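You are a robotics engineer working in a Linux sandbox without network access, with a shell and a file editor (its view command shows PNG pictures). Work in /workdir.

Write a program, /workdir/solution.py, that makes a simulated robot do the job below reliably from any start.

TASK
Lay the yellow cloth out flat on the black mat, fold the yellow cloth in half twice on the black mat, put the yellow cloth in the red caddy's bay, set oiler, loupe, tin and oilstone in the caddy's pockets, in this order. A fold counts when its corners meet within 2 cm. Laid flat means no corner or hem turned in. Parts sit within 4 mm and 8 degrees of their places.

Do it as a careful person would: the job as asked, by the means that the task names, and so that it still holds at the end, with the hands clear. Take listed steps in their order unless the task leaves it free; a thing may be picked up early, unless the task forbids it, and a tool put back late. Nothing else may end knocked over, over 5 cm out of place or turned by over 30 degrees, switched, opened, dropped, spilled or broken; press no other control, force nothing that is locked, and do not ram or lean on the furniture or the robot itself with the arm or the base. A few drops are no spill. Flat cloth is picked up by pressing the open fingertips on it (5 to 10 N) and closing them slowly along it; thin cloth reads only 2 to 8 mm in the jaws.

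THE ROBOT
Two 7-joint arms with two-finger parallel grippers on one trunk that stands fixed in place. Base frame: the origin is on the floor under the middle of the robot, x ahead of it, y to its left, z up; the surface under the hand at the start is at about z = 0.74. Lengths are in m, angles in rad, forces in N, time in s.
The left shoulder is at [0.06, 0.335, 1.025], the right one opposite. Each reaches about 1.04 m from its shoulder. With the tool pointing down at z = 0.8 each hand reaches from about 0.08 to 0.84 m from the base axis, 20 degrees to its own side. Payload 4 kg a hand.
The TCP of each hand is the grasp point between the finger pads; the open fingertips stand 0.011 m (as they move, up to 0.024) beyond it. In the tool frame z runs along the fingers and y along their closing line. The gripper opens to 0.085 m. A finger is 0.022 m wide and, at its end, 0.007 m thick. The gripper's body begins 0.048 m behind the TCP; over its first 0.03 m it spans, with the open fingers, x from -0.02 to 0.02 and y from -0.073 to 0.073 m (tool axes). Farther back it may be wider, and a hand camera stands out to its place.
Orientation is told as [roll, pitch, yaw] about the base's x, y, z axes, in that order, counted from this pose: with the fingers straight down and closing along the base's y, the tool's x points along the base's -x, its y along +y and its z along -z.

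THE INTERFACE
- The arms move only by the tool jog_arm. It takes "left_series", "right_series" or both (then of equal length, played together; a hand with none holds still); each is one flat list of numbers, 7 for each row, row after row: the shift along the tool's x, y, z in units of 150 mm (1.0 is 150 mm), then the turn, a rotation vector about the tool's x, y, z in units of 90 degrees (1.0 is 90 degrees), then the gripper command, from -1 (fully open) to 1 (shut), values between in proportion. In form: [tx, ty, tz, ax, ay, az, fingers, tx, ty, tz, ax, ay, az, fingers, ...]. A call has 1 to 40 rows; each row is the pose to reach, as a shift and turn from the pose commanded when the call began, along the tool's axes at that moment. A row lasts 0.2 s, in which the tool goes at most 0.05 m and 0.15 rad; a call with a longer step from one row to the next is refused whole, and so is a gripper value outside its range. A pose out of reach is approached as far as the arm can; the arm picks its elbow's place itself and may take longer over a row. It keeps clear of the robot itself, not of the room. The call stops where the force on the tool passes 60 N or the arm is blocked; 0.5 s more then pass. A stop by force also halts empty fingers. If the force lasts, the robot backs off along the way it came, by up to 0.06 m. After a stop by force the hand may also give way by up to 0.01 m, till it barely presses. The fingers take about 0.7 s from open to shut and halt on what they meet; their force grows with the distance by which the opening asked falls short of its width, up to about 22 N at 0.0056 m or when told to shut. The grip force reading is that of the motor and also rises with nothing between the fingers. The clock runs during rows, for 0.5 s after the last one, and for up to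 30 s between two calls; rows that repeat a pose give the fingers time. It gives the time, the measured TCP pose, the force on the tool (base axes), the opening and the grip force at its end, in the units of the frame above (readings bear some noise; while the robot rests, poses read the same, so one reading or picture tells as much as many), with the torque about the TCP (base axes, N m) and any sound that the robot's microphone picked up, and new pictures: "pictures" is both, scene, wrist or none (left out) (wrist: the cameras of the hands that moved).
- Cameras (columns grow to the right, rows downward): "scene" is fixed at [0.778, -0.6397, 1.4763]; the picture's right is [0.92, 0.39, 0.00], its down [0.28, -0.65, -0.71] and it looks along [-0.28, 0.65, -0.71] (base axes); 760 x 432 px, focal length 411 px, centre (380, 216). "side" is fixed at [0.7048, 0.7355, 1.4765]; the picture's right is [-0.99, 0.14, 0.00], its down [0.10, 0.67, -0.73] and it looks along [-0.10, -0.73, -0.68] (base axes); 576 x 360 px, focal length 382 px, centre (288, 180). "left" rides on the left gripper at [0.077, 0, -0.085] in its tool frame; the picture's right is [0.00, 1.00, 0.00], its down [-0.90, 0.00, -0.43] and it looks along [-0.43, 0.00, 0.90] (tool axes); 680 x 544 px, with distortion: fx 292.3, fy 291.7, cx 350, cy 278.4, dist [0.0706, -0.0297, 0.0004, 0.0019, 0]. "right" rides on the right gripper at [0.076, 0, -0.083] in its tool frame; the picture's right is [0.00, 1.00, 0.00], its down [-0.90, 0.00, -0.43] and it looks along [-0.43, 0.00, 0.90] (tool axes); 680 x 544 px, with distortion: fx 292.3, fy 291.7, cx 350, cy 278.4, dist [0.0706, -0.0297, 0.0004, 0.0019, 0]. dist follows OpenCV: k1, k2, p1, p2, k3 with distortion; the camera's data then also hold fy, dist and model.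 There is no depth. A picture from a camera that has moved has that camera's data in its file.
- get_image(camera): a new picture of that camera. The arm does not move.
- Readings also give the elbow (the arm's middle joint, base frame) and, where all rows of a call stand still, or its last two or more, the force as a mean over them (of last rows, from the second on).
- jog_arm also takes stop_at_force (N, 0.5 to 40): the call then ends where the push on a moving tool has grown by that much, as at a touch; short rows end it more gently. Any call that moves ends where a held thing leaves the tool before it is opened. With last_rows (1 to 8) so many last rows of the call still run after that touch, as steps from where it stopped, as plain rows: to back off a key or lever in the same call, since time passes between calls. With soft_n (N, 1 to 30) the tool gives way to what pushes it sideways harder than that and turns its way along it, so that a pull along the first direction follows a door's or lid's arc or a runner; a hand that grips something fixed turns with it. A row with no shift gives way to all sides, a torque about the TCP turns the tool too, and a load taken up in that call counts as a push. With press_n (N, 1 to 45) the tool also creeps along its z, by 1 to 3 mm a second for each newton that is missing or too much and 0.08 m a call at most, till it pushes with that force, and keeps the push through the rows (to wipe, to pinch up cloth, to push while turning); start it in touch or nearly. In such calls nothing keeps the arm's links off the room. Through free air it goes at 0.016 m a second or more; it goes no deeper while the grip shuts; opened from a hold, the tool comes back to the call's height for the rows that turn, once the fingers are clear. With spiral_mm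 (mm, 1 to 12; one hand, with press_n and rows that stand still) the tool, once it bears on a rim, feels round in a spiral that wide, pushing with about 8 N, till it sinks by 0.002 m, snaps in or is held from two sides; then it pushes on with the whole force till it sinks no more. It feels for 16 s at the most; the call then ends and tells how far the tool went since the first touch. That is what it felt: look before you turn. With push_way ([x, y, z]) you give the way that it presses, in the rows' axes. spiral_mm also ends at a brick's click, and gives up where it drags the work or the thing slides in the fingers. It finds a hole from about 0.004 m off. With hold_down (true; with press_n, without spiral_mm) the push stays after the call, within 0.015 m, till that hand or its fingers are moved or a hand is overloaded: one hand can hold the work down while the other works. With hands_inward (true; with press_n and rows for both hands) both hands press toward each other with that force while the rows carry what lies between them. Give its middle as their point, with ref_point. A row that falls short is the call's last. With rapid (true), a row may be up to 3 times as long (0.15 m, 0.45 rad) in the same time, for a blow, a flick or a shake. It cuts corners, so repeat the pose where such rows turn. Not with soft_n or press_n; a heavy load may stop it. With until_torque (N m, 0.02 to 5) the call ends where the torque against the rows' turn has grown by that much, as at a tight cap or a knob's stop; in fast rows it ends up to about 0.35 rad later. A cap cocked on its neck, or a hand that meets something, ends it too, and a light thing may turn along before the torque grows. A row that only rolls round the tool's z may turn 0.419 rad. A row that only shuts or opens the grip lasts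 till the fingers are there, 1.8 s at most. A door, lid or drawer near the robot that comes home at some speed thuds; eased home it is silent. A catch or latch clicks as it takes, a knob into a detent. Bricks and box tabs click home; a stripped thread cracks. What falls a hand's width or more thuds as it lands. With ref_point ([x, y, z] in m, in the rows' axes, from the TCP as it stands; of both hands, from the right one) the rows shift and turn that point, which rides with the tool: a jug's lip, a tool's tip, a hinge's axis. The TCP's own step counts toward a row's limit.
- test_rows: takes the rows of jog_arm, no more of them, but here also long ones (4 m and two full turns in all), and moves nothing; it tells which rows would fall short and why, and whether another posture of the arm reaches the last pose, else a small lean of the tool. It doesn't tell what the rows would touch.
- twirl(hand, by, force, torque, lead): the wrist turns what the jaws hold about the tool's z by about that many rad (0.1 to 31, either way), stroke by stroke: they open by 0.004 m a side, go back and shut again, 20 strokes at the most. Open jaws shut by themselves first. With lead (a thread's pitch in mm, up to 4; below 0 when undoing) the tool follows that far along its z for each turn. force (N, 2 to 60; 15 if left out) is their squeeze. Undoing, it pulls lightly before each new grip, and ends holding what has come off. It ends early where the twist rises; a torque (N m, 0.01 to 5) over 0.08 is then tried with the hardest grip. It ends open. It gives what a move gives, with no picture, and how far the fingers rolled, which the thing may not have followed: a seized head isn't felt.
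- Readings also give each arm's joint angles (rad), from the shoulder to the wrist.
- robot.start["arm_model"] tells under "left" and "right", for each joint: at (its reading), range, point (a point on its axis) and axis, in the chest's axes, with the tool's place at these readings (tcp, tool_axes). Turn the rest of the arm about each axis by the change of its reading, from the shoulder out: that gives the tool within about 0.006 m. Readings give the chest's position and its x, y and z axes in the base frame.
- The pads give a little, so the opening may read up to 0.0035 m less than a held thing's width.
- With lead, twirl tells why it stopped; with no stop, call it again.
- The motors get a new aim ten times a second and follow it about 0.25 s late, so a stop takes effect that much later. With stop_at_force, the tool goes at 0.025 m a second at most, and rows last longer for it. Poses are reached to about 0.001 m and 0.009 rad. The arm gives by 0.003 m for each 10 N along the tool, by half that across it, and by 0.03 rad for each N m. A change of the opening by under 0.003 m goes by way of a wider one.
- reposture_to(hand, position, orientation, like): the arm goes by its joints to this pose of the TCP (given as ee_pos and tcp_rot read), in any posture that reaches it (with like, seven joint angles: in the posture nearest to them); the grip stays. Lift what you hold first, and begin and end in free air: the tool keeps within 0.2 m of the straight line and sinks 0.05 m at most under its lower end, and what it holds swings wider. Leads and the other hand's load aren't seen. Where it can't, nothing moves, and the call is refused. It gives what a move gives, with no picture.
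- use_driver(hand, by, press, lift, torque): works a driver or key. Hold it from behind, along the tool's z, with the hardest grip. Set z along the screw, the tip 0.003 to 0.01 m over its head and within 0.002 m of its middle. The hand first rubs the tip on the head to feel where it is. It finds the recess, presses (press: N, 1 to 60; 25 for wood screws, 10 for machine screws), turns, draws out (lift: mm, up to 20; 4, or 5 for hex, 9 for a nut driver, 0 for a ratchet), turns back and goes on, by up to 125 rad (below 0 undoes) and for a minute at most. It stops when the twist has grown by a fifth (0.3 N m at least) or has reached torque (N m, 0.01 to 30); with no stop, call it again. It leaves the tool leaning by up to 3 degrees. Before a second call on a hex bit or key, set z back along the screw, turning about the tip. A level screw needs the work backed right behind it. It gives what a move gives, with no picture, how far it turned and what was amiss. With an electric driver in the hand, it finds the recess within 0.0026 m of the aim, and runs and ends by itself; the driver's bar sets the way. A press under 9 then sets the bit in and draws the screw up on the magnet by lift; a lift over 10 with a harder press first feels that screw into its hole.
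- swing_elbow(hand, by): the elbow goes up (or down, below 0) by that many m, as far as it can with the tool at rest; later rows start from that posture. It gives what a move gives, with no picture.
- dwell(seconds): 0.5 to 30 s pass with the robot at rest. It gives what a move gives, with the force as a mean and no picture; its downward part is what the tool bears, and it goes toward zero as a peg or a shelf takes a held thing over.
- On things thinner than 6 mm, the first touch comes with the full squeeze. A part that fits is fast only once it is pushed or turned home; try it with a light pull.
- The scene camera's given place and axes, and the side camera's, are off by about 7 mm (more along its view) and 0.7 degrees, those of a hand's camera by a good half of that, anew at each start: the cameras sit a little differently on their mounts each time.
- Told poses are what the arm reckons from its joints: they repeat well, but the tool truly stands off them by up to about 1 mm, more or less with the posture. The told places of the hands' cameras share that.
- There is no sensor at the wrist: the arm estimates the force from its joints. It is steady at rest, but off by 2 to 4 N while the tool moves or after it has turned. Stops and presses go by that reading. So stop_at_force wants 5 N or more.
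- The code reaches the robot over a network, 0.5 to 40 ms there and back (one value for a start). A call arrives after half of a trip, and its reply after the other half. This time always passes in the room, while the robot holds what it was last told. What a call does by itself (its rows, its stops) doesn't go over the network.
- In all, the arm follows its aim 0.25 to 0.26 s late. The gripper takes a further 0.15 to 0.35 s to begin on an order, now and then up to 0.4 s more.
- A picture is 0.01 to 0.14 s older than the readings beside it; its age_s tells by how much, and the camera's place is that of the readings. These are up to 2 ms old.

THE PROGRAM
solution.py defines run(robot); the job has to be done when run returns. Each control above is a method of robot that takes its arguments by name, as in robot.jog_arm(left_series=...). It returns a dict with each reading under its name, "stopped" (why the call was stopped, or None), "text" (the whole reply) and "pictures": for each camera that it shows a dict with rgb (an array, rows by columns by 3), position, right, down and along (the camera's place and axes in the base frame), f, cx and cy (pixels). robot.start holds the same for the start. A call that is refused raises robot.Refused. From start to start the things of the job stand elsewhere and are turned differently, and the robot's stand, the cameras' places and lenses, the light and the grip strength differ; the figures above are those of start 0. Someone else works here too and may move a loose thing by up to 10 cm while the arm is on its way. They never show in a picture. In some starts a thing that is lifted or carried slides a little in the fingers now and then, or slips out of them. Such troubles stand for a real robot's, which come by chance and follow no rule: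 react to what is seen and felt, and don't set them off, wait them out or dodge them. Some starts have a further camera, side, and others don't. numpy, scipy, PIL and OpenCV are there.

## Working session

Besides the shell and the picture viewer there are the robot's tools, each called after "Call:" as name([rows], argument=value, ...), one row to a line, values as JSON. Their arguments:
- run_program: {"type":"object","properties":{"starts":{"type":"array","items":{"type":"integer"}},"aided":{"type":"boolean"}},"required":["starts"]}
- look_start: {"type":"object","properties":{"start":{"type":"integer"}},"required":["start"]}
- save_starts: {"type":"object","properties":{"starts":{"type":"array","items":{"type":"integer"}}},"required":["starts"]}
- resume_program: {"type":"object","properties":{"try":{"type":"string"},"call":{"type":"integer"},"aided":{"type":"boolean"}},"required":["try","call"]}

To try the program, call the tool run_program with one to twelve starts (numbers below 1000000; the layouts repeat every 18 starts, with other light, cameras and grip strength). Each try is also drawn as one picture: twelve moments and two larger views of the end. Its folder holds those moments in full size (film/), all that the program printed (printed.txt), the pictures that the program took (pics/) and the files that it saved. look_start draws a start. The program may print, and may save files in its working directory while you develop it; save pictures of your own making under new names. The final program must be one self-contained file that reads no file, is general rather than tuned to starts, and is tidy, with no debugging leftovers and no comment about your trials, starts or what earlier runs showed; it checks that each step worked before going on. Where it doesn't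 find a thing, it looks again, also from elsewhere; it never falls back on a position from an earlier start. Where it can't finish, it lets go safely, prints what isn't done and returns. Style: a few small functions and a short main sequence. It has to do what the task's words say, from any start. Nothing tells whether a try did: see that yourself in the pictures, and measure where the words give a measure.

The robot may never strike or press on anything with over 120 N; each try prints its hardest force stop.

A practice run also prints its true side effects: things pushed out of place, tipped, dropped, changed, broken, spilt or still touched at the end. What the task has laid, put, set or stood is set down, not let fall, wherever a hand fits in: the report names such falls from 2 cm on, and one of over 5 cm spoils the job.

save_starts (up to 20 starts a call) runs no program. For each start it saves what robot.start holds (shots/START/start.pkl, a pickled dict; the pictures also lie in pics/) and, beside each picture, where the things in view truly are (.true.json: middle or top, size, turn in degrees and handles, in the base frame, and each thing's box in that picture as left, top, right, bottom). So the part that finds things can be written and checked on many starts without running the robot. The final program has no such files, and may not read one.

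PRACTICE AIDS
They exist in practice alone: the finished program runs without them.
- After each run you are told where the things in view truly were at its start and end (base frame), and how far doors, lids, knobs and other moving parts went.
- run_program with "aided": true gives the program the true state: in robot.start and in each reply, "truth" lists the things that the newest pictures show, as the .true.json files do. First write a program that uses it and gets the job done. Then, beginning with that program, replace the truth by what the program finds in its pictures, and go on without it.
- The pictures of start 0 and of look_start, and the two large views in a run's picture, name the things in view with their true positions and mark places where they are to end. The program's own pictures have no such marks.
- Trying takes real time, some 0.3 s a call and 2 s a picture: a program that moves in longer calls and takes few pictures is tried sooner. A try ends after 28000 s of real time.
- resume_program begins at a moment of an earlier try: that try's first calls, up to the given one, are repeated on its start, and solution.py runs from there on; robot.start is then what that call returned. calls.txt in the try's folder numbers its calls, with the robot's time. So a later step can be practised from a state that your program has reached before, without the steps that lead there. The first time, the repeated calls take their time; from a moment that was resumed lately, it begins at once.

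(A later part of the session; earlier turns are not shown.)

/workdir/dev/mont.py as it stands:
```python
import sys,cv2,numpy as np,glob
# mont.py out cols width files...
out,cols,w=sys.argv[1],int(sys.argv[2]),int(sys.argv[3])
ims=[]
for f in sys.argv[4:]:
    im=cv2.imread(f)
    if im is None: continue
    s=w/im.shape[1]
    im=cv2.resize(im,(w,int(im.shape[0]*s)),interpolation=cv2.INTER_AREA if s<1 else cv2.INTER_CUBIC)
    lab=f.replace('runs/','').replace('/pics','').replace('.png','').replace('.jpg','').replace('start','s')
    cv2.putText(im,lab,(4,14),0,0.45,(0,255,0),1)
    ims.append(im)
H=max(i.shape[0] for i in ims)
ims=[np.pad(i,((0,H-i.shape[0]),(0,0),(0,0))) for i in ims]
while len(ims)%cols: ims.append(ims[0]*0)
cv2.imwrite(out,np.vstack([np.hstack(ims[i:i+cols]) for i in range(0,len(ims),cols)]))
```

View /workdir/pics/m.png

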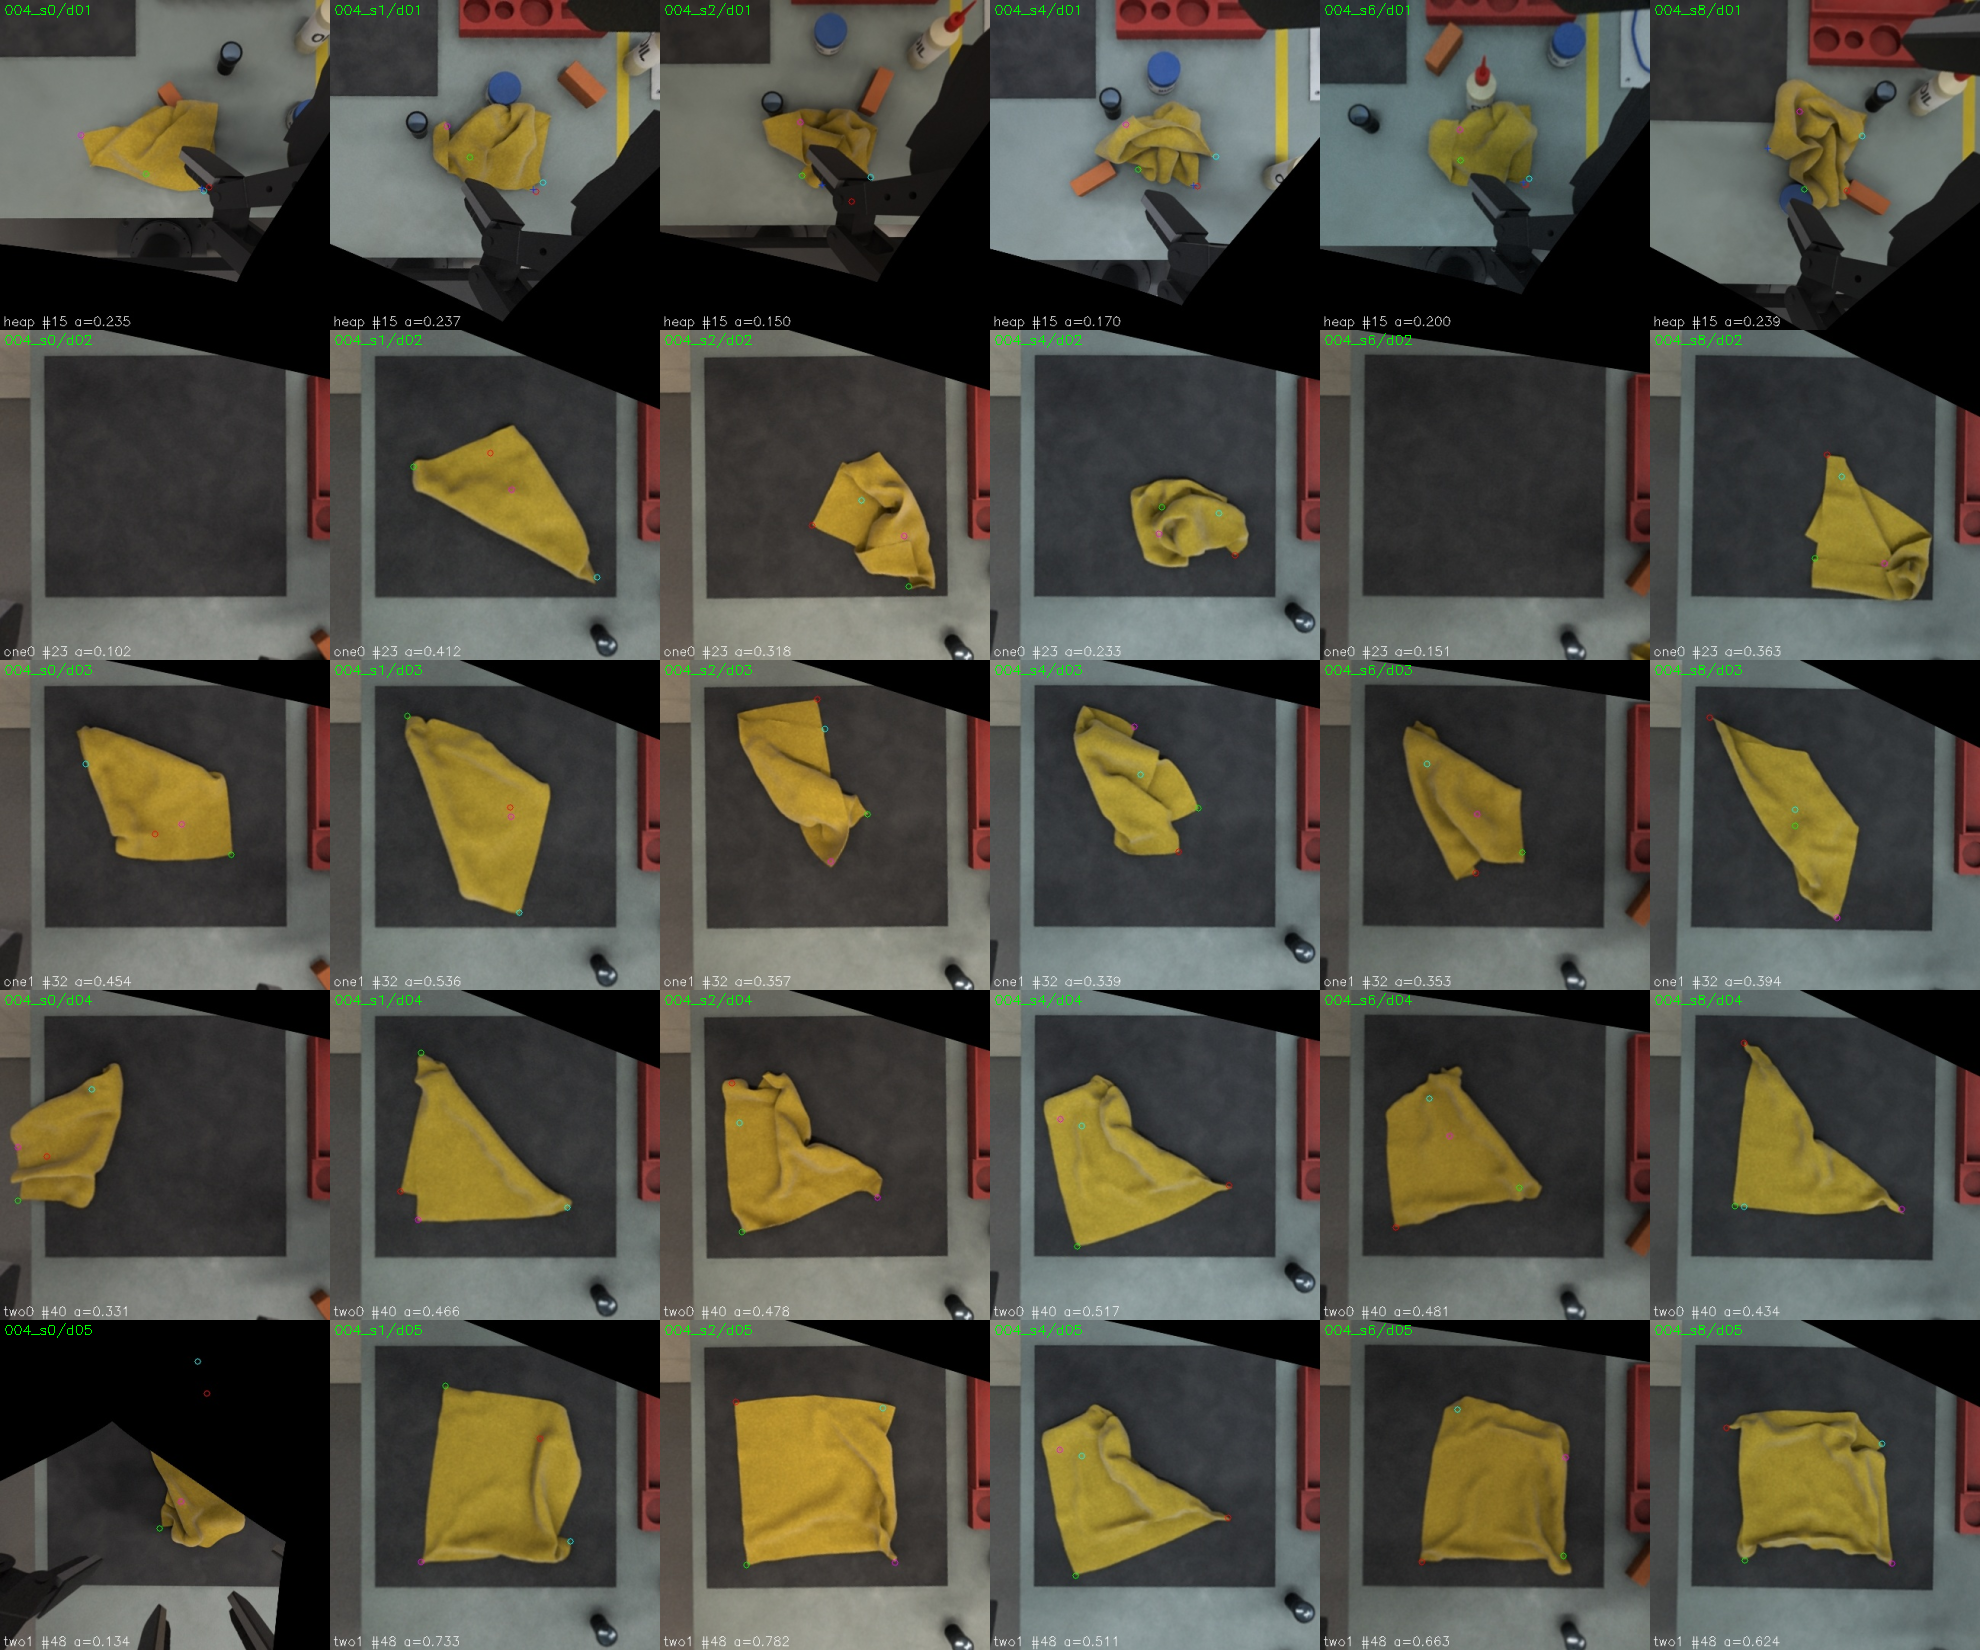

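```bash
cd /workdir; python3 - <<'E'
import pickle
for s in range(20):
    d=pickle.load(open(f'shots/{s}/start.pkl','rb'))
    print(s,d['left_joint angles'],d['right_joint angles'],d['right_elbow'])
E
grep -E "^  #" runs/004_start0/log.txt | sed -n '26,40p' | cut -c1-520; echo;  grep -E "^  #" runs/004_start4/log.txt | sed -n '31,38p' | cut -c1-420
```

```text
0 [-0.079, 0.276, -0.644, 1.517, 0.168, 1.403, 2.566] [-0.485, 0.562, -0.986, 1.497, 0.475, 1.337, 2.601] [0.251, -0.4401, 1.384]
1 [0.157, 0.604, -0.515, 1.264, 0.29, 1.347, 2.482] [-0.464, 0.689, -0.993, 1.368, 0.572, 1.382, 2.618] [0.2921, -0.455, 1.3528]
2 [0.01, 0.564, -0.609, 1.384, 0.325, 1.29, 2.505] [-0.471, 0.552, -1.077, 1.553, 0.494, 1.333, 2.48] [0.248, -0.4361, 1.3858]
3 [0.145, 0.634, -0.565, 1.274, 0.333, 1.325, 2.442] [-0.476, 0.552, -1.192, 1.379, 0.51, 1.543, 2.468] [0.2469, -0.4371, 1.3859]
4 [-0.202, 0.209, -0.681, 1.543, 0.133, 1.435, 2.656] [-0.079, 0.555, -0.721, 1.374, 0.361, 1.346, 2.498] [0.2771, -0.3539, 1.3851]
5 [-0.04, 0.351, -0.73, 1.419, 0.232, 1.459, 2.456] [-0.264, 0.545, -0.871, 1.491, 0.424, 1.302, 2.494] [0.2651, -0.393, 1.3871]
6 [-0.295, 0.339, -0.618, 1.539, 0.199, 1.328, 2.796] [-0.269, 0.557, -0.869, 1.524, 0.438, 1.265, 2.484] [0.268, -0.3949, 1.384]
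7 [-0.075, 0.494, -0.614, 1.424, 0.286, 1.312, 2.587] [-0.559, 0.691, -1.058, 1.45, 0.606, 1.349, 2.608] [0.2801, -0.477, 1.3521]
8 [0.342, 0.401, -0.337, 1.36, 0.131, 1.403, 2.466] [-0.717, 0.595, -1.426, 1.51, 0.592, 1.539, 2.442] [0.2269, -0.4899, 1.3771]
9 [0.021, 0.578, -0.675, 1.267, 0.353, 1.414, 2.471] [0.478, 0.744, 1.155, 1.349, -0.674, 1.468, -2.508] [0.3208, -0.205, 1.33]
10 [0.421, 0.351, -0.454, 1.564, 0.161, 1.262, 2.239] [0.471, 0.689, 1.183, 1.351, -0.632, 1.504, -2.48] [0.3071, -0.2152, 1.3462]
11 [-0.024, 0.281, -0.585, 1.531, 0.157, 1.379, 2.569] [-0.504, 0.534, -1.185, 1.401, 0.49, 1.525, 2.492] [0.2379, -0.439, 1.3901]
12 [0.913, 0.443, 0.059, 1.299, -0.026, 1.4, 2.286] [-0.166, 0.316, 0.576, 1.386, -0.171, 1.487, -2.41] [0.191, -0.3581, 1.4242]
13 [-0.283, 0.684, -1.075, 1.464, 0.606, 1.353, 2.313] [-0.503, 0.717, -1.066, 1.401, 0.625, 1.384, 2.573] [0.294, -0.469, 1.3459]
14 [0.019, 0.586, -0.639, 1.356, 0.347, 1.312, 2.475] [-0.592, 0.349, -1.26, 1.562, 0.333, 1.475, 2.457] [0.1691, -0.415, 1.4219]
15 [-0.176, 0.527, -0.745, 1.485, 0.367, 1.271, 2.531] [-0.236, 0.527, -0.871, 1.395, 0.401, 1.403, 2.508] [0.26, -0.386, 1.391]
16 [0.066, 0.283, -0.501, 1.477, 0.136, 1.417, 2.571] [-0.187, 0.297, -0.801, 1.484, 0.213, 1.456, 2.527] [0.1749, -0.3591, 1.429]
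17 [-0.286, 0.56, -0.902, 1.511, 0.449, 1.29, 2.473] [-0.705, 0.686, -1.225, 1.447, 0.644, 1.452, 2.623] [0.253, -0.5069, 1.354]
18 [-0.106, 0.487, -0.606, 1.496, 0.284, 1.246, 2.606] [-0.625, 0.644, -1.379, 1.529, 0.632, 1.487, 2.374] [0.2549, -0.483, 1.3651]
19 [0.079, 0.365, -0.599, 1.449, 0.206, 1.391, 2.457] [0.503, 0.452, 0.911, 1.559, -0.365, 1.312, -2.69] [0.229, -0.2461, 1.4009]
  #35 t=103.0 real=255 {'pictures': 'scene'} | l [0.626, 0.482, 1.076, 0.802, -0.004, -0.001] gap=0.0036 F=[0.3, -4.3, -3.4] | r [0.437, 0.288, 1.081, 0.802, 0.19, 0.319] gap=0.0 F=[-0.8, -0.2, -0.4]
  #36 t=107.1 real=275  | l [0.826, 0.292, 0.774, 0.805, 0.196, -0.012] gap=0.0036 F=[-0.9, -4.9, -2.4] | r [0.63, 0.092, 0.773, 0.805, 0.013, 0.014] gap=0.0 F=[1.3, 0.2, -0.6]
  #37 t=109.2 real=283  | l [0.826, 0.291, 0.773, 0.805, 0.196, -0.012] gap=0.0348 F=[0.2, -4.3, -1.8] | r [0.63, 0.092, 0.773, 0.805, 0.013, 0.014] gap=0.0348 F=[1.2, 0.0, -0.5]
  #38 t=110.9 real=287  | l [0.825, 0.291, 0.862, 0.804, 0.242, -0.011] gap=0.0348 F=[1.7, -4.8, -2.7] | r [0.63, 0.092, 0.862, 0.804, 0.042, 0.037] gap=0.0348 F=[-0.2, -1.3, -0.9]
  #39 t=114.7 real=292  | l [0.656, 0.21, 1.135, -0.21, 0.115, -0.025] gap=0.0852 F=[1.3, -4.8, -2.9] | r [0.424, -0.042, 0.979, 0.676, 0.003, -0.004] gap=0.0401 F=[0.9, -0.5, -1.0]
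  #41 t=117.9 real=298  | l [0.634, 0.415, 0.773, -0.802, 0.005, -0.005] gap=0.0348 F=[0.8, -3.7, 0.5] | r [0.623, 0.33, 0.774, 0.845, 0.363, 0.408] gap=0.0348 F=[-1.8, -0.8, -2.8]
  #42 t=127.3 real=337 {'press_n': 7} | l [0.636, 0.415, 0.768, -0.797, 0.0, -0.028] gap=0.0 F=[3.7, -3.4, 6.8] | r [0.631, 0.334, 0.771, 0.845, 0.378, 0.404] gap=0.0048 F=[-3.4, -5.2, 4.6]
  #43 t=131.6 real=357 {'pictures': 'scene'} | l [0.887, 0.219, 1.075, -0.729, 0.67, -0.062] gap=0.0 F=[1.3, -2.7, -2.8] | r [0.887, 0.154, 1.07, 0.93, 0.929, 0.556] gap=0.0029 F=[-2.4, -0.1, -2.0]
  #44 t=134.8 real=370  | l [0.618, 0.249, 0.8, -0.652, -0.066, -0.101] gap=0.0 F=[24.6, 16.1, -0.6] MISS 0.049 q=[-0.106, 0.927, -0.375, 1.299, 0.223, 1.016, 0.393] | r [0.612, 0.152, 0.818, 0.928, 0.156, 0.108] gap=0.0029 F=[-24.5, -22.1, -2.8] MISS 0.055 q=[0.618, 1.127, -0.346, 0.764, 0.377, 1.105, 0.045]
  #45 t=136.3 real=374  | l [0.619, 0.248, 0.8, -0.653, -0.07, -0.1] gap=0.0348 F=[24.4, 15.8, 0.0] | r [0.613, 0.152, 0.818, 0.929, 0.152, 0.109] gap=0.0348 F=[-25.6, -21.9, -3.9]
  #46 t=139.9 real=378  | l [0.625, 0.239, 0.826, -0.651, -0.072, -0.048] gap=0.0343 F=[51.9, 9.6, -16.6] MISS 0.066 q=[0.007, 0.892, -0.241, 1.229, 0.143, 1.103, 0.415] | r [0.637, 0.151, 0.834, 0.845, 0.175, 0.153] gap=0.036 F=[-51.8, -13.6, 14.8] MISS 0.078 q=[0.408, 1.41, -1.531, 0.695, 1.525, 1.454, -0.262]
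  #47 t=140.9 real=380  | l [0.595, 0.225, 0.868, -0.617, -0.105, -0.022] gap=0.0569 F=[1.7, -2.8, 0.8] MISS 0.272 q=[0.051, 0.805, -0.232, 1.258, 0.131, 1.194, 0.34] | r [0.599, 0.124, 0.871, 0.893, 0.167, 0.124] gap=0.0396 F=[-1.2, -0.1, 1.5] MISS 0.265 q=[0.328, 1.332, -1.536, 0.906, 1.477, 1.517, -0.346] stops so far: 1, the hardest at 60 N stopped in row 3 (right hand): the force on the tool passed its limit at 60 N (the readings are from after the stop) (hand on the other arm); the commanded pose is now the m

  #41 t=114.2 real=312  | l [0.561, 0.313, 0.772, -0.618, 0.003, 0.004] gap=0.0356 F=[-2.3, 0.1, 4.7] | r [0.635, 0.095, 0.772, 1.498, 0.007, 0.042] gap=0.0352 F=[-3.2, 1.4, -2.3]
  #42 t=123.9 real=343 {'press_n': 7} | l [0.562, 0.313, 0.768, -0.611, 0.004, 0.002] gap=0.0 F=[-1.6, -1.5, 7.9] | r [0.636, 0.097, 0.768, 1.497, 0.008, 0.04] gap=0.008 F=[-4.3, 1.1, 6.1]
  #43 t=125.2 real=348 {'pictures': 'scene'} | l [0.564, 0.31, 0.849, -0.613, 0.022, -0.001] gap=0.0 F=[-1.0, -1.5, 7.3] | r [0.629, 0.092, 0.81, 1.495, 0.032, 0.032] gap=0.0 F=[-4.6, 0.4, -6.5] stopped in row 4 (right hand): the held thing left the tool; the commanded pose is now the measured one
  #44 t=130.3 real=355  | l [0.575, 0.308, 0.768, -0.94, -0.01, 0.005] gap=0.0 F=[-0.7, -1.2, 5.5] MISS 0.006 q=[-0.089, 0.84, -0.22, 1.58, 0.246, 0.761, 0.698] | r [0.585, 0.09, 0.796, 1.173, 0.024, 0.026] gap=0.0 F=[-3.8, 1.5, -2.2] MISS 0.025 q=[-2.189, -1.227, -2.133, 0.86, 2.183, -1.379, -2.211]
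  #45 t=131.8 real=361  | l [0.574, 0.308, 0.768, -0.939, -0.015, 0.0] gap=0.0348 F=[-0.9, -0.9, 7.0] | r [0.585, 0.089, 0.796, 1.173, 0.015, 0.026] gap=0.0348 F=[-3.8, 2.2, -2.6]
  #46 t=132.8 real=363  | l [0.574, 0.308, 0.856, -0.939, -0.015, 0.0] gap=0.0348 F=[-0.9, -0.2, 3.5] | r [0.584, 0.09, 0.886, 1.173, 0.017, 0.027] gap=0.0348 F=[-4.0, 1.4, -3.4]
  #47 t=135.0 real=365  | l [0.655, 0.208, 1.134, -0.209, 0.118, -0.022] gap=0.0852 F=[-2.8, -0.9, 4.0] | r [0.423, -0.043, 0.98, 0.679, 0.004, 0.0] gap=0.04 F=[-4.0, 1.6, -3.1]
```

```bash
cd /workdir; grep -E "^  #" runs/004_start1/log.txt | sed -E 's/F=\[[^]]*\]//g' | cut -c1-170 | sed -n '9,40p'; python3 dev/mont.py pics/m.png 2 760 $(ls runs/004_start2/pics/*scene.png | tail -2) $(ls runs/004_start1/pics/*scene.png | tail -2)
```

```text
  #16 t=33.2 real=43  | r [0.333, -0.25, 0.769, 0.548, -0.004, -0.007] gap=0.0351 
  #17 t=36.3 real=58 {'press_n': 7} | r [0.333, -0.25, 0.767, 0.55, 0.0, -0.004] gap=0.0023 
  #18 t=44.9 real=96  | r [0.825, 0.252, 1.216, 0.539, 1.077, 0.824] gap=0.0023 
  #19 t=49.2 real=113  | r [0.516, -0.061, 0.775, 0.547, 0.003, -0.001] gap=0.0023 
  #20 t=50.5 real=117  | r [0.516, -0.061, 0.774, 0.547, 0.003, -0.001] gap=0.0351 
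  #21 t=51.5 real=119  | r [0.516, -0.061, 0.865, 0.547, 0.003, -0.001] gap=0.0351 
  #22 t=54.3 real=122  | l [0.618, 0.116, 1.134, -0.375, 0.082, -0.034] gap=0.085  | r [0.36, -0.124, 0.979, 0.618, 0.062, 0.046] gap=0.0406 
  #24 t=56.4 real=126  | r [0.4, -0.386, 1.051, -0.002, 0.003, 0.003] gap=0.0846 
  #25 t=59.5 real=130  | l [0.682, 0.213, 0.772, 0.88, -0.0, 0.003] gap=0.0351 
  #26 t=64.0 real=143 {'press_n': 7} | l [0.684, 0.213, 0.769, 0.88, 0.01, -0.002] gap=0.0016 
  #27 t=69.1 real=162  | l [0.478, -0.099, 1.222, -0.155, 0.209, -0.232] gap=0.0016  MISS 0.007 q=[0.805, 0.543, 0.047, 0.597, -0.045, 1.689, -0.627]
  #28 t=73.4 real=178  | l [0.8, 0.226, 0.776, -0.146, 0.139, -0.017] gap=0.0016 
  #29 t=74.9 real=182  | l [0.799, 0.225, 0.777, -0.148, 0.139, -0.018] gap=0.0355 
  #30 t=75.9 real=184  | l [0.8, 0.226, 0.867, -0.146, 0.18, -0.025] gap=0.0355 
  #31 t=78.8 real=187  | l [0.62, 0.116, 1.134, -0.374, 0.08, -0.029] gap=0.085  | r [0.359, -0.123, 0.979, 0.618, 0.063, 0.047] gap=0.0398 
  #33 t=82.3 real=194  | l [0.804, 0.227, 0.774, 0.544, 0.157, 0.093] gap=0.0351  | r [0.513, 0.066, 0.772, 0.506, 0.004, -0.003] gap=0.0351 
  #34 t=91.8 real=230 {'press_n': 7} | l [0.807, 0.23, 0.77, 0.541, 0.158, 0.097] gap=0.0082  | r [0.512, 0.067, 0.769, 0.512, 0.006, -0.0] gap=0.0008 
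  #35 t=95.6 real=247 {'pictures': 'scene'} | l [0.591, 0.402, 1.077, 0.82, 0.035, -0.007] gap=0.002  | r [0.367, 0.175, 1.084, 0.781, -0.006, -0.001] gap=0.0008 
  #36 t=98.9 real=259  | l [0.792, 0.206, 0.776, 0.822, 0.119, -0.015] gap=0.002  | r [0.564, -0.024, 0.774, 0.791, 0.001, 0.001] gap=0.0008 
  #37 t=101.0 real=265  | l [0.791, 0.206, 0.776, 0.822, 0.119, -0.015] gap=0.0351  | r [0.564, -0.024, 0.774, 0.79, 0.004, -0.001] gap=0.0347 
  #38 t=102.9 real=268  | l [0.791, 0.208, 0.862, 0.823, 0.159, -0.023] gap=0.0351  | r [0.564, -0.024, 0.864, 0.79, 0.004, -0.001] gap=0.0347 
  #39 t=106.7 real=272  | l [0.618, 0.116, 1.135, -0.372, 0.082, -0.034] gap=0.0846  | r [0.36, -0.123, 0.98, 0.611, 0.064, 0.045] gap=0.0398 
  #41 t=109.3 real=277  | l [0.547, 0.208, 0.772, -0.758, 0.002, 0.002] gap=0.0351  | r [0.56, -0.006, 0.772, 1.175, -0.004, -0.0] gap=0.0355 
  #42 t=118.2 real=313 {'press_n': 7} | l [0.55, 0.207, 0.768, -0.756, 0.015, -0.005] gap=0.002  | r [0.559, -0.003, 0.77, 1.175, 0.005, 0.011] gap=0.0082 
  #43 t=122.5 real=332 {'pictures': 'scene'} | l [0.845, 0.194, 1.077, -0.823, 0.54, -0.092] gap=0.002  | r [0.84, -0.004, 1.082, 1.118, 0.64, 0.26] gap=0.0031 
  #44 t=125.8 real=346  | l [0.529, 0.198, 0.774, -0.812, 0.004, 0.001] gap=0.002  | r [0.53, -0.005, 0.775, 1.11, 0.005, 0.003] gap=0.0031 
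  #45 t=127.3 real=350  | l [0.529, 0.199, 0.774, -0.812, -0.001, -0.006] gap=0.0351  | r [0.53, -0.006, 0.773, 1.11, 0.005, 0.003] gap=0.0351 
  #46 t=128.2 real=351  | l [0.529, 0.199, 0.864, -0.817, -0.0, -0.003] gap=0.0351  | r [0.53, -0.006, 0.863, 1.11, 0.005, 0.003] gap=0.0351 
  #47 t=130.7 real=354  | l [0.619, 0.114, 1.135, -0.373, 0.085, -0.028] gap=0.085  | r [0.36, -0.123, 0.98, 0.615, 0.065, 0.046] gap=0.0402 
```

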